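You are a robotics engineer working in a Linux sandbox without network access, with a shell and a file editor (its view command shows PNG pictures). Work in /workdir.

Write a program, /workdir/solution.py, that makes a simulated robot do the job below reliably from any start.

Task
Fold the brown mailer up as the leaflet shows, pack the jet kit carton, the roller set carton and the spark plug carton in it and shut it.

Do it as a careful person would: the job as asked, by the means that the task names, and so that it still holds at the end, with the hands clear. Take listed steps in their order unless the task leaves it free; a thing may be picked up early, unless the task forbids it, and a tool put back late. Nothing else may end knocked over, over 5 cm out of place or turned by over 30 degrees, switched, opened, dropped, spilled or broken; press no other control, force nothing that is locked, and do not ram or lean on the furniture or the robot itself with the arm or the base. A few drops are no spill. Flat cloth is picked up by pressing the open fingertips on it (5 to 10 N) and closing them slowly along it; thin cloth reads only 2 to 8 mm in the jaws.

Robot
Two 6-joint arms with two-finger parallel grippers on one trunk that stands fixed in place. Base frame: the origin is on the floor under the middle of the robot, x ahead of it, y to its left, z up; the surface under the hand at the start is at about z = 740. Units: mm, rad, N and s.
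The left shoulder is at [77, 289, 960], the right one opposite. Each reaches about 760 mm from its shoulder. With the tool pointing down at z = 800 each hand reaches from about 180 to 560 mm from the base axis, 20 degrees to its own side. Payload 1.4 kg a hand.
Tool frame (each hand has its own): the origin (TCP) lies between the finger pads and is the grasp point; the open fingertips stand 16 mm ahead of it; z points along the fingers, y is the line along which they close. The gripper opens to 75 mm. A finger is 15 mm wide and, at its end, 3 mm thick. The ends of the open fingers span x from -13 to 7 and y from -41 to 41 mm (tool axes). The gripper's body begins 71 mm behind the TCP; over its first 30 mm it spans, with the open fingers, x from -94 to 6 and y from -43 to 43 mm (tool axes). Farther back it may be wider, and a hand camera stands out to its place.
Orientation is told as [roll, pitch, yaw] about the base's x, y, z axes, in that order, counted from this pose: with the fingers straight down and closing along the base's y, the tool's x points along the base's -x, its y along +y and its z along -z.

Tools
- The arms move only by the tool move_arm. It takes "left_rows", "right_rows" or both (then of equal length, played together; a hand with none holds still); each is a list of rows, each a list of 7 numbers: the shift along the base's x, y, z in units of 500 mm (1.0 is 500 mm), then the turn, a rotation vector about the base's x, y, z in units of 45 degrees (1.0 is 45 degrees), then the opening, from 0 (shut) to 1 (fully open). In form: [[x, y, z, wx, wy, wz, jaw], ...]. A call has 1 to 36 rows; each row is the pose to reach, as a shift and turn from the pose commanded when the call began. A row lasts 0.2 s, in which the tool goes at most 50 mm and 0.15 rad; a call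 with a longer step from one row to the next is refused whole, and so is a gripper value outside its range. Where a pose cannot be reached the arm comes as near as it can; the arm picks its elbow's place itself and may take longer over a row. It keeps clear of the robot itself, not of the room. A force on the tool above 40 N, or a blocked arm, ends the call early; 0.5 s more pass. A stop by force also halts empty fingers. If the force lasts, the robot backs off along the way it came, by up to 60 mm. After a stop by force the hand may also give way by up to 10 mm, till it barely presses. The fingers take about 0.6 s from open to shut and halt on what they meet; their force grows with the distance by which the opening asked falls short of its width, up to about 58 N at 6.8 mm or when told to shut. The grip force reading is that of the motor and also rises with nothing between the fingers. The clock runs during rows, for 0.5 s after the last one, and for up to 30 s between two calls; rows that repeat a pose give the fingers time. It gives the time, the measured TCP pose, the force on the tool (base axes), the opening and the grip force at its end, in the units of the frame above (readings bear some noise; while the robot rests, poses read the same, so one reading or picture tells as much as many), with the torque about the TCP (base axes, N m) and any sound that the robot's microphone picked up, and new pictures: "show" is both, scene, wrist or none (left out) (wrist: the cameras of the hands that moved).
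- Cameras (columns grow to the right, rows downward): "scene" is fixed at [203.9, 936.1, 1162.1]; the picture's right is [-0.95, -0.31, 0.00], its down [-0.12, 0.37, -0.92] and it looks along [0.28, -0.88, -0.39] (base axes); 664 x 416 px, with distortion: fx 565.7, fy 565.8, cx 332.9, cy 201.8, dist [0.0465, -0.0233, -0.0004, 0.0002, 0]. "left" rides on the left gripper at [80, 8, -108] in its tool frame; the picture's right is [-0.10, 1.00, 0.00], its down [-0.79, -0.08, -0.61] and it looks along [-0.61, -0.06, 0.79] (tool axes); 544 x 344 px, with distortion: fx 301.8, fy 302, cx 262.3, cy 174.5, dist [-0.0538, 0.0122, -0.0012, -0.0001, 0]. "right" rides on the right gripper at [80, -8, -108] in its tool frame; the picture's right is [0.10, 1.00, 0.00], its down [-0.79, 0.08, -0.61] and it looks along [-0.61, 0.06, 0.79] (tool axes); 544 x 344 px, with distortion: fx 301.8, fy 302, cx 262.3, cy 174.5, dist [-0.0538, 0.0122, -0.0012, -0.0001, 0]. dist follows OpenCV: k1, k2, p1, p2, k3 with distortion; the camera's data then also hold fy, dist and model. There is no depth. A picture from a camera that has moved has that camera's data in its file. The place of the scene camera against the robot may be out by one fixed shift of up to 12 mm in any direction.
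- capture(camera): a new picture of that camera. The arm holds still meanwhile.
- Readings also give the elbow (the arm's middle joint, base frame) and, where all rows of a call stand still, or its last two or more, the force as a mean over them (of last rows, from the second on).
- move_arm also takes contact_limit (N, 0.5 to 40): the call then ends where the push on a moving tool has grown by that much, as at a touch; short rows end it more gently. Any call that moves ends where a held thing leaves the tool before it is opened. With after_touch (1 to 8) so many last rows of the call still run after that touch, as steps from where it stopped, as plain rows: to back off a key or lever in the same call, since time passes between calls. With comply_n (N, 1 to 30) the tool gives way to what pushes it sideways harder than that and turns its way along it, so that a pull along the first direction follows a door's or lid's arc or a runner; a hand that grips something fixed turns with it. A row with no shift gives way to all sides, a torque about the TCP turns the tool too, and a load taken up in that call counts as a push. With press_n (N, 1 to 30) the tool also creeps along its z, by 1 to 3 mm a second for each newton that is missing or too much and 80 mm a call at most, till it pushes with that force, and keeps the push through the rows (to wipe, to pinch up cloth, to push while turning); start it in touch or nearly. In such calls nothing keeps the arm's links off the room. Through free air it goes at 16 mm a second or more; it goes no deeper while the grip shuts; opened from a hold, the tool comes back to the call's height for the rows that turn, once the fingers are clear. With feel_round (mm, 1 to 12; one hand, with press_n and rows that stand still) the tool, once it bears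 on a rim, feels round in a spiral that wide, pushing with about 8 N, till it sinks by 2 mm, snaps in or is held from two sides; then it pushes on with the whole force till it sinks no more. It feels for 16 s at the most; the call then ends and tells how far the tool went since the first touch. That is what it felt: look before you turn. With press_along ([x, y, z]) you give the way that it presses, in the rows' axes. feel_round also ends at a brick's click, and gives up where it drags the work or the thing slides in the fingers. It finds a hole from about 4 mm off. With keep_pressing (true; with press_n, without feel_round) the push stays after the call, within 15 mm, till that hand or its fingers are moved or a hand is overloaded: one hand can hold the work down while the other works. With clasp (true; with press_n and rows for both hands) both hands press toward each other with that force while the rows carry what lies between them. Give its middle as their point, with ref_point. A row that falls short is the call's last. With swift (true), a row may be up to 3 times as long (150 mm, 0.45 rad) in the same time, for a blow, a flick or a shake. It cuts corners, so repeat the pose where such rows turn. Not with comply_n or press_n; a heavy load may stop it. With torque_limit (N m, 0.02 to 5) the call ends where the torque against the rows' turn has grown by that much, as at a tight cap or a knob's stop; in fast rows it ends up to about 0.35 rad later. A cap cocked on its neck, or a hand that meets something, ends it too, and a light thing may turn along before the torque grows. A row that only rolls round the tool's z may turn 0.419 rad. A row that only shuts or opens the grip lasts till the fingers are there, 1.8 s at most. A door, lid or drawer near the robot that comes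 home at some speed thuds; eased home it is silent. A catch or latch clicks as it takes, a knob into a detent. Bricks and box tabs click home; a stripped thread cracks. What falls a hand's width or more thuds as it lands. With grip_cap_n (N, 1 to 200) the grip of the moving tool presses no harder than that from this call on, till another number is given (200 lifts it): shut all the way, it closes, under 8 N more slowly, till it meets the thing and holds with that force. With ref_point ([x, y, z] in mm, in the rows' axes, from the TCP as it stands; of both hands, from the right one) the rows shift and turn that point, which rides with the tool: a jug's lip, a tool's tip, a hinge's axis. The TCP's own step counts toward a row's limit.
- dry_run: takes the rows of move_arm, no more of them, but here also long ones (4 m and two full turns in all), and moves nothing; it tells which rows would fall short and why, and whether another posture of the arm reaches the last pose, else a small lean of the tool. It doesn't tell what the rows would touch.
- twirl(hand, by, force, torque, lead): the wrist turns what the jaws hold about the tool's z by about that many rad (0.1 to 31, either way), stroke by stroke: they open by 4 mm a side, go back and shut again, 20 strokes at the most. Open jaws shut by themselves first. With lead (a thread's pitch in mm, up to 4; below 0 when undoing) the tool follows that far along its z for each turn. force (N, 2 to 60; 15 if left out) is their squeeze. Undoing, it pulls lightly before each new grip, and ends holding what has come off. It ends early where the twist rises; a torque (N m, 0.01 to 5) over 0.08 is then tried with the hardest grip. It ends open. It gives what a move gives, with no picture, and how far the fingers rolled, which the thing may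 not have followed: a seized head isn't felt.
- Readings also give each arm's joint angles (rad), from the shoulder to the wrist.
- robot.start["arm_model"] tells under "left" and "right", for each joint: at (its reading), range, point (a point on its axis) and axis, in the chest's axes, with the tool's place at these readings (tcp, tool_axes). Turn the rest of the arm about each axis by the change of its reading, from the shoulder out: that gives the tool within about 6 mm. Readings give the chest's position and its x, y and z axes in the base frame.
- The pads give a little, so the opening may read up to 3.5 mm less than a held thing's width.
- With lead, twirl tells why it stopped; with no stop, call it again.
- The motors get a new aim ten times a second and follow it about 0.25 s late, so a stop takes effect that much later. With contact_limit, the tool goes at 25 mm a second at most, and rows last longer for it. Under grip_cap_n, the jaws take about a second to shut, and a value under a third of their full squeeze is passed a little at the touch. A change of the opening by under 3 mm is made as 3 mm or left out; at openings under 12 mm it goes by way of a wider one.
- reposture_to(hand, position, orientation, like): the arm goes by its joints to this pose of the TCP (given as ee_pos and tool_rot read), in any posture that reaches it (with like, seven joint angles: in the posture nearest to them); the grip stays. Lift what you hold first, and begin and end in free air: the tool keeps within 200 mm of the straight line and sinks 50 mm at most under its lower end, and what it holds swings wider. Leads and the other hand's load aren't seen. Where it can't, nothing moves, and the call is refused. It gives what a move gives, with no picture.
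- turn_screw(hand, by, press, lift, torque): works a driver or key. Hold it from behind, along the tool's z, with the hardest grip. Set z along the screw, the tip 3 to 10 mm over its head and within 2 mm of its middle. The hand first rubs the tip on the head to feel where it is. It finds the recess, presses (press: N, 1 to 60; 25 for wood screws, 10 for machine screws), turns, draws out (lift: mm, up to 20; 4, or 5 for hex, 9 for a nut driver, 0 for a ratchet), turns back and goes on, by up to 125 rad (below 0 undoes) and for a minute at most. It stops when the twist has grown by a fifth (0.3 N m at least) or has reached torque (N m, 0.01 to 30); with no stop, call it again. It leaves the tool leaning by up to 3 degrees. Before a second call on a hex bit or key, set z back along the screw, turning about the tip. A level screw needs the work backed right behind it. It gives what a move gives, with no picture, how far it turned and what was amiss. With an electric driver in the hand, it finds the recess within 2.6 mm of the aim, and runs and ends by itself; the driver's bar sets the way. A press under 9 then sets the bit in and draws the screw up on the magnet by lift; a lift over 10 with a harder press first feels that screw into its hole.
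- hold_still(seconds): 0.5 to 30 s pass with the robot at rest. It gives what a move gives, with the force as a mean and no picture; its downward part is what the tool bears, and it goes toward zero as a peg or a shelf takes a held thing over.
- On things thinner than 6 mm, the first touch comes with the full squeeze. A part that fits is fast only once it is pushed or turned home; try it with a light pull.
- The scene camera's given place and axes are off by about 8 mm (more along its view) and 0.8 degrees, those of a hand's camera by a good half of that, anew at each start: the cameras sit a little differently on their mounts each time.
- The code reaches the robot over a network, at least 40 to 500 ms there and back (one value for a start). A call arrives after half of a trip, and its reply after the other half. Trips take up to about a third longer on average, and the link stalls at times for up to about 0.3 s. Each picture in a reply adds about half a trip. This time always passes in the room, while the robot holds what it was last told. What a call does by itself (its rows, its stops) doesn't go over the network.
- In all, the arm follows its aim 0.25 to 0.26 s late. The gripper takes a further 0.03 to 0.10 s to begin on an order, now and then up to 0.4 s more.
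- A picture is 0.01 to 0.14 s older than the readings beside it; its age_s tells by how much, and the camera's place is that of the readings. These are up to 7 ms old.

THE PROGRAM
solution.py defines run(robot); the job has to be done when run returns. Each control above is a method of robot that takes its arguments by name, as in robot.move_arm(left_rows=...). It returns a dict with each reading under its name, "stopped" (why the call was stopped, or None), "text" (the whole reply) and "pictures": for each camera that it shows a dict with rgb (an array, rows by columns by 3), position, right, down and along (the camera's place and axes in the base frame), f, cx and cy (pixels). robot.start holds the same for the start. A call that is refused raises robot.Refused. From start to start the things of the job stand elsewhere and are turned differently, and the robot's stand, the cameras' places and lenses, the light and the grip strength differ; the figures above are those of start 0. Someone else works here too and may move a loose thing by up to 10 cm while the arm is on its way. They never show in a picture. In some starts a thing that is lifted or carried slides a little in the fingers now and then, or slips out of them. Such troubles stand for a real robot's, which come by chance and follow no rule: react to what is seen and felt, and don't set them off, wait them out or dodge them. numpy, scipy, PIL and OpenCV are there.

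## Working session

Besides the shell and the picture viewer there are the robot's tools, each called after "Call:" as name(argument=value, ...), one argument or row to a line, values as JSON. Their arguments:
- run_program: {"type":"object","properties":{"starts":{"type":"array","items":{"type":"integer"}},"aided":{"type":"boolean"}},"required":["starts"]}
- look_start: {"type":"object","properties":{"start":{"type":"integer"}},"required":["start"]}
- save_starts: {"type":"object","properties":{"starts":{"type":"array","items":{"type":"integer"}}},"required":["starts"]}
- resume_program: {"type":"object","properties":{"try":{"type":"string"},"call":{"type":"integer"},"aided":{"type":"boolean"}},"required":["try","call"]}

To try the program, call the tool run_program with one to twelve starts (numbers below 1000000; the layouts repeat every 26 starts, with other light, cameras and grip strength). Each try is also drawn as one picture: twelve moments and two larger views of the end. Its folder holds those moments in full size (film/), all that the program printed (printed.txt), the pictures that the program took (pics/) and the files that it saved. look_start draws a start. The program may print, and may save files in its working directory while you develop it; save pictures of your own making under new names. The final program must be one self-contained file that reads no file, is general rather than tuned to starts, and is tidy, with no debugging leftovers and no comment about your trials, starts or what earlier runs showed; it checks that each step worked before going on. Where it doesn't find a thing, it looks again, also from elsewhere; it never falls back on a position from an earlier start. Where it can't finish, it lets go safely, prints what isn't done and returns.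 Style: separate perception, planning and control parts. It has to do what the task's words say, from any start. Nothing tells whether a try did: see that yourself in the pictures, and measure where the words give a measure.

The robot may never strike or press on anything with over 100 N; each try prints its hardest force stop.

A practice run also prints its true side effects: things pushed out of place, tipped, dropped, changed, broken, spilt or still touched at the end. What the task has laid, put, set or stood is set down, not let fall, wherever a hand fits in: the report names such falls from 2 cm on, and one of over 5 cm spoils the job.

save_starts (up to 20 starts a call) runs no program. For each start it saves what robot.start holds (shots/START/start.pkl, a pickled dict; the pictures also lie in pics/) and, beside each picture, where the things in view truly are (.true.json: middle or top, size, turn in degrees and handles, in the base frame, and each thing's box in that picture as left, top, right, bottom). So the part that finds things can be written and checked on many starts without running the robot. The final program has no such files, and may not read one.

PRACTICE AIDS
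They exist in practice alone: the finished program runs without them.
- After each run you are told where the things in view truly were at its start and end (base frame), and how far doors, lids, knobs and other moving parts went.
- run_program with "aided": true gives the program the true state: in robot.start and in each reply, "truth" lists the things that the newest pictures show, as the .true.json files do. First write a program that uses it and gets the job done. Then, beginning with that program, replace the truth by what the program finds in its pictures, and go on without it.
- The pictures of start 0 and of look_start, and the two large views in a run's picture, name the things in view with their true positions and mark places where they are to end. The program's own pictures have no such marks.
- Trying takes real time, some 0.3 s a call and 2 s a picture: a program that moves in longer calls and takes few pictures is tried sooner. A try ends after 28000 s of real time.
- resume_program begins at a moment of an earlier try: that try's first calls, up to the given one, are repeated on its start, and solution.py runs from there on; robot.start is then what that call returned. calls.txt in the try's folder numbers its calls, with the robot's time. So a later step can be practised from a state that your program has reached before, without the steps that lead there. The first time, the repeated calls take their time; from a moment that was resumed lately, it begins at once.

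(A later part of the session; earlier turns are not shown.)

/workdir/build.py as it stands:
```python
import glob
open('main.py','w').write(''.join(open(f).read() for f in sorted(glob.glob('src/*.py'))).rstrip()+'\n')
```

```bash
cd /workdir && cat src/90_*.py && cat tmp/sol_slip.py && cat mockall.sh
```

```text
# ======================================================================================================
# The job
# ======================================================================================================

class Job:
    """Runs the skills in their order, looks at what each one did, and repeats it where it fell short."""

    SET_PER_DEGREE = 0.6  # the share of a bend that a crease keeps

    def __init__(self, robot):
        self.world = World()
        self.motion = Motion(robot, self.world)
        self.scout = Scout(self.motion)
        self.walls, self.packer, self.lid = (skill(self.motion, self.scout)
                                             for skill in (WallFolder, Packer, LidCloser))
        self.rolls_left = dict.fromkeys(HANDS, 4)

    @property
    def angle(self):
        return self.world.mailer.angle

    def steps(self):
        return [("find the mailer and the cartons", self.scout.survey),
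                ("bring the blank within reach", self.position_blank),
                ("fold up the front wall", self.fold_front_wall),
                *[(f"fold in the {side} back ear", partial(self.fold_back_ear, side)) for side in HANDS],
                *[(f"fold in the {side} front ear", partial(self.fold_front_ear, side)) for side in HANDS],
                ("fold up the back wall", self.walls.raise_back_wall),
                *[(f"roll the {side} side wall", partial(self.fold_side_wall, side)) for side in HANDS[::-1]],
                *[(f"pack the {name} carton", partial(self.pack, name)) for name in CARTONS],
                ("fold the tuck", self.fold_tuck),
                *[(f"fold the {side} wing", partial(self.fold_wing, side)) for side in HANDS],
                ("crease the lid", self.fold_lid),
                ("shut the lid", self.shut_lid)]

    def position_blank(self):
        scout, world, table = self.scout, self.world, self.world.table
        target = working_pose(table, world.cartons.values())
        area = swept_area(world.mailer.pose, target)
        room = table.distances(area)
        for name in CARTONS:
            if table.read(room, world.cartons[name].footprint()).min() < 12:
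                self.packer.set_aside(name, area)
        for _ in range(6):
            before = world.mailer.pose
            if (np.abs(target - before) < vec(7, 25, 4)).all() and table.blank_room(before) > BLANK_ROOM:
                break
            self.walls.slide_blank(target)
            scout.look()
            if (np.abs(before - world.mailer.pose) < vec(3, 6, 1)).all():
                break
        scout.calibrate(8)

    def crease(self, panel, bend, tops, rests, moved=()):
        """Bends a panel over, farther each time, until it comes to rest in the wanted range."""
        top, most = tops
        for _ in range(3):
            before = self.angle[panel]
            if before >= rests[0]:
                return
            bend(top)
            self.angle[panel] = np.mean(rests)
            self.scout.look((panel, *moved))
            if self.angle[panel] > rests[0] - 25:
                top = min(most, top + (np.mean(rests) - self.angle[panel]) / self.SET_PER_DEGREE)
        if self.angle[panel] < rests[0] - 12:
            raise Trouble(f"the {panel} does not stay folded")

    def fold_front_wall(self):
        if self.angle["front wall"] < 25:
            self.walls.start_front_wall()
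            self.angle.update({"front wall": 50.0, "back wall": 13.0})
            self.world.mailer.tilt = 13.0
            self.scout.look(("tilt", "back wall", "front wall"))
        if self.angle["front wall"] < 25:
            raise Trouble("no finger gets under the front wall")
        self.crease("front wall", self.walls.crease_front_wall, (148, 160), (80, 92),
                    ("left front ear", "right front ear"))

    def fold_back_ear(self, side):
        self.crease(f"{side} back ear", partial(self.walls.crease_back_ear, side), (160, 172), (80, 98))

    def fold_front_ear(self, side):
        self.crease(f"{side} front ear", partial(self.walls.crease_front_ear, side), (150, 165), (78, 96),
                    ("front wall",))

    def fold_side_wall(self, side):
        walls, panels = self.walls, [f"{side} {part}" for part in ("outer wall", "wall top", "inner wall")]
        if side == "left":
            walls.grip_side_wall("right")
        elif self.motion.opening("left") > 10:
            walls.raise_back_wall()
        if self.angle[panels[0]] < 14:
            walls.start_side_wall(side)
            self.angle[panels[0]] = 23.0
            self.scout.look(panels[:1], hands=(side,))
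        if self.angle[panels[0]] < 14:
            raise Trouble(f"no finger gets under the {side} side wall")
        while self.rolls_left[side]:
            self.rolls_left[side] -= 1
            if walls.roll_side_wall(side, creased=self.angle[panels[1]] + self.angle[panels[2]] > 40):
                break
            self.angle.update(zip(panels, (52.0, 48.0, 65.0)))
            self.scout.look(panels, hands=(side,))
        else:
            raise Stuck(f"the {side} side wall does not lock")
        self.angle.update(zip(panels, (90.0, 82.0, 98.0)))
        walls.let_go(OTHER[side])
        self.scout.look(("back wall",))

    def pack(self, name):
        if not any(map(self.packer.in_box, self.world.cartons.values())):
            self.lid.centre_box()
        if not self.packer.in_box(self.world.cartons[name]):
            self.packer.pack(name)
        for _ in range(2):
            carton = self.check_packed(name)
            if np.linalg.norm(self.packer.way_home(carton)) < 14:
                return
            self.packer.settle(carton)
        self.check_packed(name)

    def check_packed(self, name):
        carton = find_packed(self.scout.look(), self.scout.colours, name, self.world.mailer.pose)
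        self.world.cartons[name] = carton = carton or self.scout.search_carton(name)
        if not self.packer.in_box(carton):
            raise Trouble(f"the {name} carton is not in the mailer")
        return carton

    def fold_tuck(self):
        self.lid.centre_box()
        self.crease("tuck", self.lid.crease_tuck, (116, 130), (48, 70), ("lid",))

    def fold_wing(self, side):
        self.lid.centre_box()
        self.crease(f"{side} wing", partial(self.lid.crease_wing, side), (163, 174), (88, 102), ("lid",))

    def fold_lid(self):
        self.lid.centre_box()
        self.crease("lid", self.lid.crease_lid, (38, 55), (9, 23), ("tuck",))

    def shut_lid(self):
        self.lid.shut()
        self.angle.update(lid=90.0, tuck=90.0)
        self.scout.look(("lid", "tuck"))
        if self.angle["lid"] + self.angle["back wall"] < 174:
            raise Trouble("the lid does not stay shut")

    def attempt(self, name, step, tries=6):
        """Runs a step.  After a mishap the hands let go, the mailer is looked for anew and the step starts over."""
        for count in range(1, tries + 1):
            try:
                if count > 1 and self.world.table:
                    self.scout.look(MailerFit.NAMES)
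                return step()
            except Trouble as trouble:
                self.motion.withdraw()
                if count == tries or isinstance(trouble, Stuck):
                    raise
                print(f"Trying again to {name}: {trouble}.")


def run(robot):
    job = Job(robot)
    steps = job.steps()
    for done, (name, step) in enumerate(steps):
        try:
            job.attempt(name, step)
        except Trouble as trouble:
            print(f"Stopped: {trouble}.  Not done: {'; '.join(name for name, _ in steps[done:])}.")
            return
    with suppress(Trouble):
        job.scout.park()
    print("The mailer is folded, packed and shut.")
"""dev only: lets one carton go over the box, to practise the recovery"""
import sys; sys.path.insert(0,"/workdir")
from harness import *
N=int(os.getcwd().split('start')[-1]) if 'start' in os.getcwd() else 0
SL=dict(name=list(M.CARTONS)[N%3],v=[-85,-70,-74,-36][N//3%4])
@patch(M.Stance,'move')
def _(old,s,work=(),*a,**k):
    if s.motion.carrying and len(work)==3 and SL and SL['name'] in OPT['step']:
        w=work[0]._replace(at=M.vec(-10,SL['v'],100)); say('SLIP',dict(SL)); SL.clear()
        old(s,[work[0],w]); s.motion.carrying=False; old(s,[w.opened(60)]*3); old(s,[w]*3); raise M.Trouble('test slip')
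    return old(s,work,*a,**k)
@patch(M.Job,'check_packed')
def _(old,s,name):
    c=old(s,name); t=s.motion.robot.truth.get(name+' carton')
    say('packed',s.packer.middle(c),'\n  true',*((M.unplace(s.world.mailer.pose,M.vec(*t['centre'])),t.get('yaw'),t.get('tilt')) if t else ())); return c
def run(robot): drive(robot,aided=False)
set -f; python3 build.py; for n in "$@"; do echo $n; done | xargs -P2 -I{} sh -c 'python3 mock.py {} > tmp/mock{}.txt 2>&1'; for n in "$@"; do echo "== $n $(grep '^cal' tmp/m$n/detail.txt | tail -1 | cut -d']' -f1| cut -c5-) g$(grep -c '^grip' tmp/m$n/detail.txt)" $(cat tmp/mock$n.txt | grep -v "^t \|${SKIP:-xxx}" | cut -c1-200); done | cut -c1-500
```

```bash
cd /workdir && time SKIP='crease_front_ear\|views_from' sh mockall.sh 0 9 && cp tmp/sol_slip.py solution.py
```

```text
== 0 [385.   17.9   0.  g3 ALL DONE
== 9 [384.9   7.1  -0.1 g4 ALL DONE
real	0m33.710s
user	1m4.461s
sys	0m1.144s
```

Call:
run_program(
  starts=[243,234,235,238,240,241,242,246,247,249,302,305],
  aided=true,
)

```text
start 243: the program ran to its end; ended at 1408 s after 707 calls; force stops 0; side effects: order jets was dropped, not set down; jet kit carton was let fall 7 cm into its place; picture: runs/071_start243/film.png
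truly, at the start (base frame, mm): brown mailer middle [327.0, 144.0, 741.0], turned -121.0 degrees; jet kit carton middle [300.0, 447.0, 748.0], turned 141.0 degrees; brown mailer inside top [331.0, 142.0, 743.0], turned -121.0 degrees; roller set carton middle [396.0, -222.0, 749.0], turned -117.0 degrees; spark plug carton middle [232.0, -219.0, 750.0], turned -122.0 degrees; brown mailer right wall top middle [235.0, -10.0, 741.0], turned to 0.0 degrees (shut 90.0, open 0.0); brown mailer right outer wall middle [255.0, 24.0, 741.0], turned to 0.0 degrees (shut 90.0, open 0.0); brown mailer right inner wall middle [215.0, -44.0, 741.0], turned to 0.0 degrees (shut 90.0, open 0.0); brown mailer right back ear middle [345.0, -15.0, 741.0], turned to 0.0 degrees (shut 90.0, open 0.0); brown mailer left front ear middle [310.0, 303.0, 741.0], turned to -0.0 degrees (shut 90.0, open 0.0); brown mailer left outer wall middle [400.0, 264.0, 741.0], turned to 0.0 degrees (shut 90.0, open 0.0); brown mailer front wall middle [244.0, 194.0, 741.0], turned to 0.0 degrees (shut 90.0, open 0.0); brown mailer left wall top middle [420.0, 298.0, 741.0], turned to 0.0 degrees (shut 90.0, open 0.0); brown mailer right front ear middle [179.0, 84.0, 741.0], turned to -0.0 degrees (shut 90.0, open 0.0); brown mailer left inner wall middle [440.0, 332.0, 741.0], turned to 0.0 degrees (shut 90.0, open 0.0); brown mailer left back ear middle [476.0, 204.0, 741.0], turned to 0.0 degrees (shut 90.0, open 0.0)
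truly, at the end (base frame, mm): brown mailer right wall top middle [374.0, -104.0, 815.0], turned to 81.3 degrees (shut 90.0, open 0.0); brown mailer left wall top middle [375.0, 96.0, 815.0], turned to 81.0 degrees (shut 90.0, open 0.0); brown mailer right outer wall middle [374.0, -108.0, 778.0], turned to 89.7 degrees (shut 90.0, open 0.0); brown mailer right inner wall middle [374.0, -100.0, 780.0], turned to 98.1 degrees (shut 90.0, open 0.0); brown mailer left front ear middle [341.0, 96.0, 777.0], turned to 89.6 degrees (shut 90.0, open 0.0); brown mailer right lid wing middle [375.0, -92.0, 785.0], turned to 99.6 degrees (shut 90.0, open 0.0); brown mailer left outer wall middle [375.0, 99.0, 778.0], turned to 89.7 degrees (shut 90.0, open 0.0); brown mailer left inner wall middle [375.0, 92.0, 780.0], turned to 98.4 degrees (shut 90.0, open 0.0); brown mailer left lid wing middle [377.0, 84.0, 785.0], turned to 97.6 degrees (shut 90.0, open 0.0); brown mailer lid middle [375.0, -4.0, 812.0], turned to 91.3 degrees (shut 90.0, open 0.0); brown mailer front wall middle [313.0, -4.0, 778.0], turned to 89.4 degrees (shut 90.0, open 0.0); brown mailer tuck flap middle [316.0, -4.0, 777.0], turned to 88.4 degrees (shut 90.0, open 0.0); brown mailer back wall middle [436.0, -4.0, 778.0], turned to 90.9 degrees (shut 90.0, open 0.0)
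truly, parts that move: brown mailer right wall top turns from 90 (shut) to 0 (open) degrees: 0 at the start, 0 to 99.3 on the way, 81.3 at the end; brown mailer right outer wall turns from 90 (shut) to 0 (open) degrees: 0 at the start, 0 to 90.3 on the way, 89.7 at the end; brown mailer right inner wall turns from 90 (shut) to 0 (open) degrees: 0 at the start, 0 to 110.4 on the way, 98.1 at the end; brown mailer right back ear turns from 90 (shut) to 0 (open) degrees: 0 at the start, -0.5 to 163 on the way, 89.6 at the end; brown mailer left front ear turns from 90 (shut) to 0 (open) degrees: -0 at the start, -27.9 to 151.5 on the way, 89.6 at the end; brown mailer left outer wall turns from 90 (shut) to 0 (open) degrees: 0 at the start, 0 to 90.3 on the way, 89.7 at the end; brown mailer front wall turns from 90 (shut) to 0 (open) degrees: 0 at the start, 0 to 147.1 on the way, 89.4 at the end; brown mailer left wall top turns from 90 (shut) to 0 (open) degrees: 0 at the start, 0 to 99.4 on the way, 81 at the end
ALL DONE
t 1407.5 calls 707 cpu 82 MB 255

start 234: the program ran to its end; ended at 1099 s after 552 calls; force stops 0; side effects: order jets was dropped, not set down; jet kit carton was let fall 8 cm into its place; picture: runs/071_start234/film.png
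truly, at the start (base frame, mm): brown mailer middle [437.0, -18.0, 741.0], turned -115.0 degrees; jet kit carton middle [391.0, 440.0, 748.0], turned 58.0 degrees; brown mailer inside top [441.0, -19.0, 743.0], turned -115.0 degrees; roller set carton middle [488.0, -307.0, 749.0], turned 85.0 degrees; spark plug carton middle [395.0, -336.0, 750.0], turned -95.0 degrees; brown mailer left front ear middle [403.0, 139.0, 741.0], turned to -0.0 degrees (shut 90.0, open 0.0); brown mailer front wall middle [349.0, 23.0, 741.0], turned to 0.0 degrees (shut 90.0, open 0.0); brown mailer right inner wall middle [346.0, -217.0, 741.0], turned to 0.0 degrees (shut 90.0, open 0.0); brown mailer right wall top middle [362.0, -181.0, 741.0], turned to 0.0 degrees (shut 90.0, open 0.0); brown mailer right outer wall middle [379.0, -145.0, 741.0], turned to 0.0 degrees (shut 90.0, open 0.0); brown mailer right back ear middle [472.0, -174.0, 741.0], turned to 0.0 degrees (shut 90.0, open 0.0); brown mailer right front ear middle [296.0, -93.0, 741.0], turned to -0.0 degrees (shut 90.0, open 0.0); brown mailer left outer wall middle [496.0, 109.0, 741.0], turned to 0.0 degrees (shut 90.0, open 0.0); brown mailer left wall top middle [513.0, 146.0, 741.0], turned to 0.0 degrees (shut 90.0, open 0.0); brown mailer left inner wall middle [529.0, 181.0, 741.0], turned to 0.0 degrees (shut 90.0, open 0.0); brown mailer right lid wing middle [564.0, -208.0, 741.0], turned to 0.0 degrees (shut 90.0, open 0.0)
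truly, at the end (base frame, mm): brown mailer right wall top middle [372.0, -102.0, 815.0], turned to 81.4 degrees (shut 90.0, open 0.0); brown mailer left wall top middle [371.0, 98.0, 815.0], turned to 81.6 degrees (shut 90.0, open 0.0); brown mailer right outer wall middle [372.0, -105.0, 778.0], turned to 89.7 degrees (shut 90.0, open 0.0); brown mailer right inner wall middle [372.0, -98.0, 780.0], turned to 98.0 degrees (shut 90.0, open 0.0); brown mailer left front ear middle [337.0, 98.0, 777.0], turned to 89.6 degrees (shut 90.0, open 0.0); brown mailer right lid wing middle [374.0, -90.0, 785.0], turned to 97.9 degrees (shut 90.0, open 0.0); brown mailer left outer wall middle [371.0, 102.0, 778.0], turned to 89.7 degrees (shut 90.0, open 0.0); brown mailer left inner wall middle [371.0, 95.0, 780.0], turned to 97.8 degrees (shut 90.0, open 0.0); brown mailer left lid wing middle [373.0, 86.0, 785.0], turned to 99.5 degrees (shut 90.0, open 0.0); brown mailer lid middle [372.0, -2.0, 812.0], turned to 91.5 degrees (shut 90.0, open 0.0); brown mailer front wall middle [310.0, -2.0, 778.0], turned to 89.4 degrees (shut 90.0, open 0.0); brown mailer tuck flap middle [313.0, -2.0, 777.0], turned to 88.2 degrees (shut 90.0, open 0.0); brown mailer back wall middle [433.0, -1.0, 778.0], turned to 90.7 degrees (shut 90.0, open 0.0)
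truly, parts that move: brown mailer left front ear turns from 90 (shut) to 0 (open) degrees: -0 at the start, -30.1 to 150.6 on the way, 89.6 at the end; brown mailer front wall turns from 90 (shut) to 0 (open) degrees: 0 at the start, 0 to 147.7 on the way, 89.4 at the end; brown mailer right inner wall turns from 90 (shut) to 0 (open) degrees: 0 at the start, 0 to 110.9 on the way, 98 at the end; brown mailer right wall top turns from 90 (shut) to 0 (open) degrees: 0 at the start, 0 to 99.2 on the way, 81.4 at the end; brown mailer right outer wall turns from 90 (shut) to 0 (open) degrees: 0 at the start, 0 to 90.3 on the way, 89.7 at the end; brown mailer right back ear turns from 90 (shut) to 0 (open) degrees: 0 at the start, -0.6 to 164.1 on the way, 89.6 at the end; brown mailer right front ear turns from 90 (shut) to 0 (open) degrees: -0 at the start, -30.1 to 151.3 on the way, 89.6 at the end; brown mailer left outer wall turns from 90 (shut) to 0 (open) degrees: 0 at the start, 0 to 90.3 on the way, 89.7 at the end
ALL DONE
t 1098.6 calls 552 cpu 52 MB 250

start 235: the program ran to its end; ended at 955 s after 498 calls; force stops 0; side effects: order rollers was dropped, not set down; roller set carton was let fall 9 cm into its place; picture: runs/071_start235/film.png
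truly, at the start (base frame, mm): brown mailer middle [381.0, 19.0, 741.0], turned -68.0 degrees; jet kit carton middle [373.0, 427.0, 748.0], turned 38.0 degrees; brown mailer inside top [385.0, 20.0, 743.0], turned -68.0 degrees; roller set carton middle [454.0, -273.0, 749.0], turned -180.0 degrees; spark plug carton middle [317.0, -219.0, 750.0], turned -152.0 degrees; brown mailer left outer wall middle [329.0, 148.0, 741.0], turned to 0.0 degrees (shut 90.0, open 0.0); brown mailer left wall top middle [314.0, 185.0, 741.0], turned to 0.0 degrees (shut 90.0, open 0.0); brown mailer left back ear middle [423.0, 173.0, 741.0], turned to 0.0 degrees (shut 90.0, open 0.0); brown mailer left inner wall middle [299.0, 222.0, 741.0], turned to 0.0 degrees (shut 90.0, open 0.0); brown mailer left front ear middle [244.0, 101.0, 741.0], turned to -0.0 degrees (shut 90.0, open 0.0); brown mailer right front ear middle [340.0, -136.0, 741.0], turned to -0.0 degrees (shut 90.0, open 0.0); brown mailer left lid wing middle [517.0, 202.0, 741.0], turned to 0.0 degrees (shut 90.0, open 0.0); brown mailer back wall middle [472.0, 56.0, 741.0], turned to -0.0 degrees (shut 90.0, open 0.0); brown mailer front wall middle [291.0, -18.0, 741.0], turned to 0.0 degrees (shut 90.0, open 0.0); brown mailer right outer wall middle [434.0, -111.0, 741.0], turned to 0.0 degrees (shut 90.0, open 0.0); brown mailer right wall top middle [449.0, -148.0, 741.0], turned to 0.0 degrees (shut 90.0, open 0.0)
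truly, at the end (base frame, mm): brown mailer middle [372.0, 0.0, 741.0], turned -91.0 degrees; jet kit carton middle [373.0, 53.0, 751.0], turned -2.0 degrees; brown mailer inside top [376.0, 0.0, 743.0], turned -91.0 degrees; roller set carton middle [366.0, -40.0, 752.0], turned -175.0 degrees; spark plug carton middle [290.0, -462.0, 750.0], turned 167.0 degrees; brown mailer left lid wing middle [436.0, 118.0, 875.0], turned to -0.0 degrees (shut 90.0, open 0.0); brown mailer left wall top middle [373.0, 100.0, 815.0], turned to 80.5 degrees (shut 90.0, open 0.0); brown mailer left front ear middle [339.0, 100.0, 777.0], turned to 89.6 degrees (shut 90.0, open 0.0); brown mailer left outer wall middle [373.0, 103.0, 778.0], turned to 89.7 degrees (shut 90.0, open 0.0); brown mailer left inner wall middle [373.0, 96.0, 780.0], turned to 98.8 degrees (shut 90.0, open 0.0); brown mailer right lid wing middle [434.0, -120.0, 875.0], turned to -0.0 degrees (shut 90.0, open 0.0); brown mailer tuck flap middle [437.0, -1.0, 967.0], turned to 0.1 degrees (shut 90.0, open 0.0); brown mailer right wall top middle [371.0, -101.0, 815.0], turned to 81.7 degrees (shut 90.0, open 0.0); brown mailer right outer wall middle [371.0, -104.0, 778.0], turned to 89.7 degrees (shut 90.0, open 0.0); brown mailer right inner wall middle [371.0, -97.0, 780.0], turned to 97.6 degrees (shut 90.0, open 0.0); brown mailer lid middle [435.0, -1.0, 874.0], turned to -0.7 degrees (shut 90.0, open 0.0)
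truly, parts that move: brown mailer left outer wall turns from 90 (shut) to 0 (open) degrees: 0 at the start, 0 to 90.3 on the way, 89.7 at the end; brown mailer left wall top turns from 90 (shut) to 0 (open) degrees: 0 at the start, 0 to 99.8 on the way, 80.5 at the end; brown mailer left back ear turns from 90 (shut) to 0 (open) degrees: 0 at the start, -0.4 to 162.4 on the way, 89.6 at the end; brown mailer left inner wall turns from 90 (shut) to 0 (open) degrees: 0 at the start, 0 to 111.4 on the way, 98.8 at the end; brown mailer left front ear turns from 90 (shut) to 0 (open) degrees: -0 at the start, -27.9 to 148 on the way, 89.6 at the end; brown mailer right front ear turns from 90 (shut) to 0 (open) degrees: -0 at the start, -27.9 to 149.3 on the way, 89.6 at the end; brown mailer left lid wing turns from 90 (shut) to 0 (open) degrees: 0 at the start, 0 to 0 on the way, -0 at the end; brown mailer back wall turns from 90 (shut) to 0 (open) degrees: -0 at the start, -0 to 90.8 on the way, 89.4 at the end
TROUBLE 12 pack the spark plug carton stopped in row 2 (right hand): the arm was blocked (forearm on something outside); the commanded pose is now the measured one
t 955.3 calls 498 cpu 112 MB 230

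start 238: the program ran to its end; ended at 1260 s after 591 calls; force stops 0; side effects: order rollers was dropped, not set down; roller set carton was let fall 8 cm into its place; picture: runs/071_start238/film.png
truly, at the start (base frame, mm): brown mailer middle [417.0, 199.0, 741.0], turned -98.0 degrees; jet kit carton middle [346.0, 499.0, 748.0], turned -97.0 degrees; brown mailer inside top [421.0, 199.0, 743.0], turned -98.0 degrees; roller set carton middle [513.0, -182.0, 749.0], turned -138.0 degrees; spark plug carton middle [356.0, -268.0, 750.0], turned 0.0 degrees; brown mailer front wall middle [321.0, 213.0, 741.0], turned to 0.0 degrees (shut 90.0, open 0.0); brown mailer left front ear middle [339.0, 339.0, 741.0], turned to -0.0 degrees (shut 90.0, open 0.0); brown mailer right front ear middle [304.0, 86.0, 741.0], turned to -0.0 degrees (shut 90.0, open 0.0); brown mailer left outer wall middle [437.0, 338.0, 741.0], turned to 0.0 degrees (shut 90.0, open 0.0); brown mailer left wall top middle [442.0, 377.0, 741.0], turned to 0.0 degrees (shut 90.0, open 0.0); brown mailer right outer wall middle [398.0, 61.0, 741.0], turned to 0.0 degrees (shut 90.0, open 0.0); brown mailer back wall middle [515.0, 186.0, 741.0], turned to -0.0 degrees (shut 90.0, open 0.0); brown mailer left inner wall middle [448.0, 416.0, 741.0], turned to 0.0 degrees (shut 90.0, open 0.0); brown mailer right wall top middle [392.0, 21.0, 741.0], turned to 0.0 degrees (shut 90.0, open 0.0); brown mailer left back ear middle [531.0, 312.0, 741.0], turned to 0.0 degrees (shut 90.0, open 0.0); brown mailer right back ear middle [495.0, 60.0, 741.0], turned to 0.0 degrees (shut 90.0, open 0.0)
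truly, at the end (base frame, mm): brown mailer left wall top middle [368.0, 102.0, 815.0], turned to 81.2 degrees (shut 90.0, open 0.0); brown mailer right wall top middle [370.0, -98.0, 815.0], turned to 80.9 degrees (shut 90.0, open 0.0); brown mailer left front ear middle [334.0, 101.0, 777.0], turned to 89.6 degrees (shut 90.0, open 0.0); brown mailer left outer wall middle [368.0, 105.0, 778.0], turned to 89.7 degrees (shut 90.0, open 0.0); brown mailer right outer wall middle [370.0, -102.0, 778.0], turned to 89.7 degrees (shut 90.0, open 0.0); brown mailer left inner wall middle [368.0, 98.0, 780.0], turned to 98.1 degrees (shut 90.0, open 0.0); brown mailer right inner wall middle [370.0, -95.0, 780.0], turned to 98.5 degrees (shut 90.0, open 0.0); brown mailer left lid wing middle [370.0, 90.0, 785.0], turned to 97.4 degrees (shut 90.0, open 0.0); brown mailer right lid wing middle [371.0, -87.0, 785.0], turned to 96.8 degrees (shut 90.0, open 0.0); brown mailer lid middle [370.0, 2.0, 812.0], turned to 91.3 degrees (shut 90.0, open 0.0); brown mailer front wall middle [307.0, 1.0, 778.0], turned to 89.3 degrees (shut 90.0, open 0.0); brown mailer tuck flap middle [310.0, 1.0, 777.0], turned to 88.3 degrees (shut 90.0, open 0.0); brown mailer back wall middle [430.0, 2.0, 778.0], turned to 90.9 degrees (shut 90.0, open 0.0)
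truly, parts that move: brown mailer front wall turns from 90 (shut) to 0 (open) degrees: 0 at the start, 0 to 147.4 on the way, 89.3 at the end; brown mailer left front ear turns from 90 (shut) to 0 (open) degrees: -0 at the start, -28.6 to 150.9 on the way, 89.6 at the end; brown mailer right front ear turns from 90 (shut) to 0 (open) degrees: -0 at the start, -28.6 to 150.8 on the way, 89.6 at the end; brown mailer left outer wall turns from 90 (shut) to 0 (open) degrees: 0 at the start, 0 to 90.3 on the way, 89.7 at the end; brown mailer left wall top turns from 90 (shut) to 0 (open) degrees: 0 at the start, 0 to 99.7 on the way, 81.2 at the end; brown mailer right outer wall turns from 90 (shut) to 0 (open) degrees: 0 at the start, 0 to 90.4 on the way, 89.7 at the end; brown mailer back wall turns from 90 (shut) to 0 (open) degrees: -0 at the start, -0 to 91.1 on the way, 90.9 at the end; brown mailer left inner wall turns from 90 (shut) to 0 (open) degrees: 0 at the start, 0 to 110.7 on the way, 98.1 at the end
ALL DONE
t 1259.8 calls 591 cpu 63 MB 254

start 240: the program ran to its end; ended at 996 s after 501 calls; force stops 0; side effects: order jets was dropped, not set down; jet kit carton was let fall 8 cm into its place; picture: runs/071_start240/film.png
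truly, at the start (base frame, mm): brown mailer middle [373.0, 85.0, 741.0], turned -98.0 degrees; jet kit carton middle [424.0, 412.0, 748.0], turned 46.0 degrees; brown mailer inside top [377.0, 85.0, 743.0], turned -98.0 degrees; roller set carton middle [499.0, -298.0, 749.0], turned 95.0 degrees; spark plug carton middle [353.0, -313.0, 750.0], turned 102.0 degrees; brown mailer right inner wall middle [344.0, -132.0, 741.0], turned to 0.0 degrees (shut 90.0, open 0.0); brown mailer right wall top middle [349.0, -93.0, 741.0], turned to 0.0 degrees (shut 90.0, open 0.0); brown mailer right outer wall middle [355.0, -53.0, 741.0], turned to 0.0 degrees (shut 90.0, open 0.0); brown mailer front wall middle [276.0, 98.0, 741.0], turned to 0.0 degrees (shut 90.0, open 0.0); brown mailer right back ear middle [452.0, -54.0, 741.0], turned to 0.0 degrees (shut 90.0, open 0.0); brown mailer right front ear middle [260.0, -28.0, 741.0], turned to -0.0 degrees (shut 90.0, open 0.0); brown mailer left front ear middle [295.0, 225.0, 741.0], turned to -0.0 degrees (shut 90.0, open 0.0); brown mailer left outer wall middle [392.0, 224.0, 741.0], turned to 0.0 degrees (shut 90.0, open 0.0); brown mailer back wall middle [471.0, 72.0, 741.0], turned to -0.0 degrees (shut 90.0, open 0.0); brown mailer left wall top middle [397.0, 264.0, 741.0], turned to 0.0 degrees (shut 90.0, open 0.0); brown mailer right lid wing middle [550.0, -59.0, 741.0], turned to 0.0 degrees (shut 90.0, open 0.0)
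truly, at the end (base frame, mm): brown mailer left wall top middle [366.0, 100.0, 815.0], turned to 81.4 degrees (shut 90.0, open 0.0); brown mailer right wall top middle [369.0, -101.0, 815.0], turned to 81.7 degrees (shut 90.0, open 0.0); brown mailer left front ear middle [332.0, 99.0, 777.0], turned to 89.6 degrees (shut 90.0, open 0.0); brown mailer left outer wall middle [366.0, 103.0, 778.0], turned to 89.7 degrees (shut 90.0, open 0.0); brown mailer right outer wall middle [369.0, -104.0, 778.0], turned to 89.7 degrees (shut 90.0, open 0.0); brown mailer left inner wall middle [366.0, 96.0, 780.0], turned to 98.0 degrees (shut 90.0, open 0.0); brown mailer left lid wing middle [368.0, 88.0, 785.0], turned to 97.3 degrees (shut 90.0, open 0.0); brown mailer right inner wall middle [369.0, -97.0, 780.0], turned to 97.7 degrees (shut 90.0, open 0.0); brown mailer right lid wing middle [371.0, -89.0, 785.0], turned to 98.0 degrees (shut 90.0, open 0.0); brown mailer lid middle [368.0, 0.0, 812.0], turned to 91.5 degrees (shut 90.0, open 0.0); brown mailer front wall middle [306.0, -1.0, 778.0], turned to 89.3 degrees (shut 90.0, open 0.0); brown mailer tuck flap middle [309.0, -1.0, 777.0], turned to 88.1 degrees (shut 90.0, open 0.0); brown mailer back wall middle [429.0, 1.0, 778.0], turned to 90.7 degrees (shut 90.0, open 0.0)
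truly, parts that move: brown mailer right inner wall turns from 90 (shut) to 0 (open) degrees: 0 at the start, 0 to 108.9 on the way, 97.7 at the end; brown mailer right wall top turns from 90 (shut) to 0 (open) degrees: 0 at the start, 0 to 99.3 on the way, 81.7 at the end; brown mailer right outer wall turns from 90 (shut) to 0 (open) degrees: 0 at the start, 0 to 90.3 on the way, 89.7 at the end; brown mailer front wall turns from 90 (shut) to 0 (open) degrees: 0 at the start, 0 to 147.1 on the way, 89.3 at the end; brown mailer right back ear turns from 90 (shut) to 0 (open) degrees: 0 at the start, -0.2 to 163.8 on the way, 89.6 at the end; brown mailer right front ear turns from 90 (shut) to 0 (open) degrees: -0 at the start, -27.9 to 150 on the way, 89.6 at the end; brown mailer left front ear turns from 90 (shut) to 0 (open) degrees: -0 at the start, -27.9 to 148.8 on the way, 89.6 at the end; brown mailer left outer wall turns from 90 (shut) to 0 (open) degrees: 0 at the start, 0 to 90.4 on the way, 89.7 at the end
ALL DONE
t 995.5 calls 501 cpu 57 MB 248

start 241: the program ran to its end; ended at 1041 s after 565 calls; force stops 0; side effects: order rollers was dropped, not set down; roller set carton was let fall 8 cm into its place; picture: runs/071_start241/film.png
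truly, at the start (base frame, mm): brown mailer middle [397.0, 48.0, 741.0], turned -114.0 degrees; jet kit carton middle [420.0, 351.0, 748.0], turned 20.0 degrees; brown mailer inside top [401.0, 46.0, 743.0], turned -114.0 degrees; roller set carton middle [538.0, -277.0, 749.0], turned -152.0 degrees; spark plug carton middle [484.0, -396.0, 750.0], turned -176.0 degrees; brown mailer front wall middle [308.0, 88.0, 741.0], turned to 0.0 degrees (shut 90.0, open 0.0); brown mailer left front ear middle [361.0, 204.0, 741.0], turned to -0.0 degrees (shut 90.0, open 0.0); brown mailer right front ear middle [257.0, -29.0, 741.0], turned to -0.0 degrees (shut 90.0, open 0.0); brown mailer left outer wall middle [455.0, 175.0, 741.0], turned to 0.0 degrees (shut 90.0, open 0.0); brown mailer right outer wall middle [340.0, -80.0, 741.0], turned to 0.0 degrees (shut 90.0, open 0.0); brown mailer back wall middle [487.0, 7.0, 741.0], turned to -0.0 degrees (shut 90.0, open 0.0); brown mailer left wall top middle [471.0, 212.0, 741.0], turned to 0.0 degrees (shut 90.0, open 0.0); brown mailer right wall top middle [323.0, -117.0, 741.0], turned to 0.0 degrees (shut 90.0, open 0.0); brown mailer left back ear middle [538.0, 124.0, 741.0], turned to 0.0 degrees (shut 90.0, open 0.0); brown mailer right back ear middle [433.0, -109.0, 741.0], turned to 0.0 degrees (shut 90.0, open 0.0); brown mailer left inner wall middle [487.0, 247.0, 741.0], turned to 0.0 degrees (shut 90.0, open 0.0)
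truly, at the end (base frame, mm): brown mailer right wall top middle [367.0, -106.0, 815.0], turned to 81.8 degrees (shut 90.0, open 0.0); brown mailer left wall top middle [369.0, 94.0, 815.0], turned to 81.9 degrees (shut 90.0, open 0.0); brown mailer right outer wall middle [367.0, -109.0, 778.0], turned to 89.7 degrees (shut 90.0, open 0.0); brown mailer right inner wall middle [367.0, -102.0, 780.0], turned to 97.6 degrees (shut 90.0, open 0.0); brown mailer right lid wing middle [368.0, -94.0, 785.0], turned to 97.4 degrees (shut 90.0, open 0.0); brown mailer left front ear middle [335.0, 95.0, 777.0], turned to 89.6 degrees (shut 90.0, open 0.0); brown mailer left outer wall middle [369.0, 98.0, 778.0], turned to 89.7 degrees (shut 90.0, open 0.0); brown mailer left inner wall middle [369.0, 91.0, 779.0], turned to 97.5 degrees (shut 90.0, open 0.0); brown mailer left lid wing middle [370.0, 83.0, 785.0], turned to 97.2 degrees (shut 90.0, open 0.0); brown mailer lid middle [368.0, -6.0, 812.0], turned to 91.3 degrees (shut 90.0, open 0.0); brown mailer front wall middle [306.0, -5.0, 778.0], turned to 89.3 degrees (shut 90.0, open 0.0); brown mailer tuck flap middle [309.0, -5.0, 777.0], turned to 88.4 degrees (shut 90.0, open 0.0); brown mailer back wall middle [429.0, -6.0, 778.0], turned to 90.9 degrees (shut 90.0, open 0.0)
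truly, parts that move: brown mailer front wall turns from 90 (shut) to 0 (open) degrees: 0 at the start, 0 to 147.1 on the way, 89.3 at the end; brown mailer left front ear turns from 90 (shut) to 0 (open) degrees: -0 at the start, -27.9 to 149.5 on the way, 89.6 at the end; brown mailer right front ear turns from 90 (shut) to 0 (open) degrees: -0 at the start, -27.9 to 151.5 on the way, 89.6 at the end; brown mailer left outer wall turns from 90 (shut) to 0 (open) degrees: 0 at the start, 0 to 90.3 on the way, 89.7 at the end; brown mailer right outer wall turns from 90 (shut) to 0 (open) degrees: 0 at the start, 0 to 90.4 on the way, 89.7 at the end; brown mailer back wall turns from 90 (shut) to 0 (open) degrees: -0 at the start, -0 to 91.1 on the way, 90.9 at the end; brown mailer left wall top turns from 90 (shut) to 0 (open) degrees: 0 at the start, 0 to 99.6 on the way, 81.9 at the end; brown mailer right wall top turns from 90 (shut) to 0 (open) degrees: 0 at the start, 0 to 99.3 on the way, 81.8 at the end
ALL DONE
t 1041.4 calls 565 cpu 54 MB 250

start 242: the program ran to its end; ended at 1068 s after 555 calls; force stops 0; side effects: order plug was dropped, not set down; spark plug carton was let fall 7 cm into its place; picture: runs/071_start242/film.png
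truly, at the start (base frame, mm): brown mailer middle [392.0, -59.0, 741.0], turned -117.0 degrees; jet kit carton middle [432.0, 313.0, 748.0], turned -168.0 degrees; brown mailer inside top [395.0, -61.0, 743.0], turned -117.0 degrees; roller set carton middle [492.0, -377.0, 749.0], turned -78.0 degrees; spark plug carton middle [314.0, -368.0, 750.0], turned -36.0 degrees; brown mailer front wall middle [304.0, -15.0, 741.0], turned to 0.0 degrees (shut 90.0, open 0.0); brown mailer left front ear middle [363.0, 99.0, 741.0], turned to -0.0 degrees (shut 90.0, open 0.0); brown mailer right inner wall middle [292.0, -254.0, 741.0], turned to 0.0 degrees (shut 90.0, open 0.0); brown mailer right wall top middle [310.0, -219.0, 741.0], turned to 0.0 degrees (shut 90.0, open 0.0); brown mailer right back ear middle [420.0, -217.0, 741.0], turned to 0.0 degrees (shut 90.0, open 0.0); brown mailer right outer wall middle [328.0, -184.0, 741.0], turned to 0.0 degrees (shut 90.0, open 0.0); brown mailer right front ear middle [248.0, -129.0, 741.0], turned to -0.0 degrees (shut 90.0, open 0.0); brown mailer left outer wall middle [455.0, 66.0, 741.0], turned to 0.0 degrees (shut 90.0, open 0.0); brown mailer right lid wing middle [511.0, -253.0, 741.0], turned to 0.0 degrees (shut 90.0, open 0.0); brown mailer left wall top middle [473.0, 101.0, 741.0], turned to 0.0 degrees (shut 90.0, open 0.0); brown mailer left inner wall middle [491.0, 136.0, 741.0], turned to 0.0 degrees (shut 90.0, open 0.0)
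truly, at the end (base frame, mm): brown mailer right wall top middle [370.0, -105.0, 815.0], turned to 81.9 degrees (shut 90.0, open 0.0); brown mailer left wall top middle [371.0, 95.0, 815.0], turned to 82.5 degrees (shut 90.0, open 0.0); brown mailer right outer wall middle [370.0, -108.0, 778.0], turned to 89.7 degrees (shut 90.0, open 0.0); brown mailer left front ear middle [337.0, 96.0, 777.0], turned to 89.6 degrees (shut 90.0, open 0.0); brown mailer right inner wall middle [370.0, -101.0, 779.0], turned to 97.5 degrees (shut 90.0, open 0.0); brown mailer right lid wing middle [371.0, -93.0, 785.0], turned to 97.7 degrees (shut 90.0, open 0.0); brown mailer left outer wall middle [371.0, 99.0, 778.0], turned to 89.7 degrees (shut 90.0, open 0.0); brown mailer left inner wall middle [371.0, 92.0, 779.0], turned to 96.9 degrees (shut 90.0, open 0.0); brown mailer left lid wing middle [372.0, 83.0, 785.0], turned to 98.4 degrees (shut 90.0, open 0.0); brown mailer lid middle [371.0, -5.0, 812.0], turned to 91.2 degrees (shut 90.0, open 0.0); brown mailer front wall middle [309.0, -4.0, 778.0], turned to 89.3 degrees (shut 90.0, open 0.0); brown mailer tuck flap middle [312.0, -4.0, 777.0], turned to 88.5 degrees (shut 90.0, open 0.0); brown mailer back wall middle [432.0, -5.0, 778.0], turned to 91.0 degrees (shut 90.0, open 0.0)
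truly, parts that move: brown mailer front wall turns from 90 (shut) to 0 (open) degrees: 0 at the start, 0 to 147.7 on the way, 89.3 at the end; brown mailer left front ear turns from 90 (shut) to 0 (open) degrees: -0 at the start, -30.3 to 149.3 on the way, 89.6 at the end; brown mailer right inner wall turns from 90 (shut) to 0 (open) degrees: 0 at the start, 0 to 109.3 on the way, 97.5 at the end; brown mailer right wall top turns from 90 (shut) to 0 (open) degrees: 0 at the start, 0 to 99.2 on the way, 81.9 at the end; brown mailer right back ear turns from 90 (shut) to 0 (open) degrees: 0 at the start, 0 to 163 on the way, 89.6 at the end; brown mailer right outer wall turns from 90 (shut) to 0 (open) degrees: 0 at the start, 0 to 90.3 on the way, 89.7 at the end; brown mailer right front ear turns from 90 (shut) to 0 (open) degrees: -0 at the start, -30.3 to 149.4 on the way, 89.6 at the end; brown mailer left outer wall turns from 90 (shut) to 0 (open) degrees: 0 at the start, 0 to 90.3 on the way, 89.7 at the end
ALL DONE
t 1067.8 calls 555 cpu 53 MB 253

start 246: the program ran to its end; ended at 1040 s after 550 calls; force stops 0; side effects: order jets was dropped, not set down; jet kit carton was let fall 6 cm into its place; picture: runs/071_start246/film.png
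truly, at the start (base frame, mm): brown mailer middle [419.0, 26.0, 741.0], turned -118.0 degrees; jet kit carton middle [389.0, 355.0, 748.0], turned 180.0 degrees; brown mailer inside top [423.0, 24.0, 743.0], turned -118.0 degrees; roller set carton middle [485.0, -378.0, 749.0], turned 172.0 degrees; spark plug carton middle [313.0, -344.0, 750.0], turned -139.0 degrees; brown mailer front wall middle [333.0, 72.0, 741.0], turned to 0.0 degrees (shut 90.0, open 0.0); brown mailer left front ear middle [395.0, 184.0, 741.0], turned to -0.0 degrees (shut 90.0, open 0.0); brown mailer right front ear middle [274.0, -41.0, 741.0], turned to -0.0 degrees (shut 90.0, open 0.0); brown mailer right inner wall middle [315.0, -167.0, 741.0], turned to 0.0 degrees (shut 90.0, open 0.0); brown mailer right wall top middle [334.0, -133.0, 741.0], turned to 0.0 degrees (shut 90.0, open 0.0); brown mailer left outer wall middle [486.0, 149.0, 741.0], turned to 0.0 degrees (shut 90.0, open 0.0); brown mailer right outer wall middle [353.0, -98.0, 741.0], turned to 0.0 degrees (shut 90.0, open 0.0); brown mailer left wall top middle [505.0, 184.0, 741.0], turned to 0.0 degrees (shut 90.0, open 0.0); brown mailer right back ear middle [444.0, -133.0, 741.0], turned to 0.0 degrees (shut 90.0, open 0.0); brown mailer back wall middle [506.0, -21.0, 741.0], turned to -0.0 degrees (shut 90.0, open 0.0); brown mailer left inner wall middle [523.0, 218.0, 741.0], turned to 0.0 degrees (shut 90.0, open 0.0)
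truly, at the end (base frame, mm): brown mailer left wall top middle [375.0, 101.0, 815.0], turned to 80.6 degrees (shut 90.0, open 0.0); brown mailer right wall top middle [378.0, -99.0, 815.0], turned to 80.6 degrees (shut 90.0, open 0.0); brown mailer left front ear middle [341.0, 101.0, 777.0], turned to 89.6 degrees (shut 90.0, open 0.0); brown mailer right front ear middle [344.0, -100.0, 777.0], turned to 89.6 degrees (shut 90.0, open 0.0); brown mailer left outer wall middle [375.0, 104.0, 778.0], turned to 89.7 degrees (shut 90.0, open 0.0); brown mailer right outer wall middle [378.0, -102.0, 778.0], turned to 89.7 degrees (shut 90.0, open 0.0); brown mailer left inner wall middle [375.0, 97.0, 780.0], turned to 98.8 degrees (shut 90.0, open 0.0); brown mailer left lid wing middle [377.0, 89.0, 785.0], turned to 97.6 degrees (shut 90.0, open 0.0); brown mailer right inner wall middle [378.0, -95.0, 780.0], turned to 98.7 degrees (shut 90.0, open 0.0); brown mailer right lid wing middle [379.0, -88.0, 785.0], turned to 97.2 degrees (shut 90.0, open 0.0); brown mailer lid middle [377.0, 1.0, 812.0], turned to 91.2 degrees (shut 90.0, open 0.0); brown mailer front wall middle [315.0, 0.0, 778.0], turned to 89.3 degrees (shut 90.0, open 0.0); brown mailer tuck flap middle [318.0, 0.0, 777.0], turned to 88.5 degrees (shut 90.0, open 0.0); brown mailer back wall middle [438.0, 2.0, 778.0], turned to 91.0 degrees (shut 90.0, open 0.0)
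truly, parts that move: brown mailer front wall turns from 90 (shut) to 0 (open) degrees: 0 at the start, 0 to 147.1 on the way, 89.3 at the end; brown mailer left front ear turns from 90 (shut) to 0 (open) degrees: -0 at the start, -27.9 to 147.8 on the way, 89.6 at the end; brown mailer right front ear turns from 90 (shut) to 0 (open) degrees: -0 at the start, -27.9 to 149.8 on the way, 89.6 at the end; brown mailer right inner wall turns from 90 (shut) to 0 (open) degrees: 0 at the start, 0 to 110.2 on the way, 98.7 at the end; brown mailer right wall top turns from 90 (shut) to 0 (open) degrees: 0 at the start, 0 to 99.2 on the way, 80.6 at the end; brown mailer left outer wall turns from 90 (shut) to 0 (open) degrees: 0 at the start, 0 to 90.4 on the way, 89.7 at the end; brown mailer right outer wall turns from 90 (shut) to 0 (open) degrees: 0 at the start, 0 to 90.4 on the way, 89.7 at the end; brown mailer left wall top turns from 90 (shut) to 0 (open) degrees: 0 at the start, 0 to 99.5 on the way, 80.6 at the end
ALL DONE
t 1040.5 calls 550 cpu 52 MB 252

start 247: the program ran to its end; ended at 1074 s after 554 calls; force stops 1, the hardest at 40 N; side effects: order rollers was dropped, not set down; roller set carton was let fall 9 cm into its place; picture: runs/071_start247/film.png
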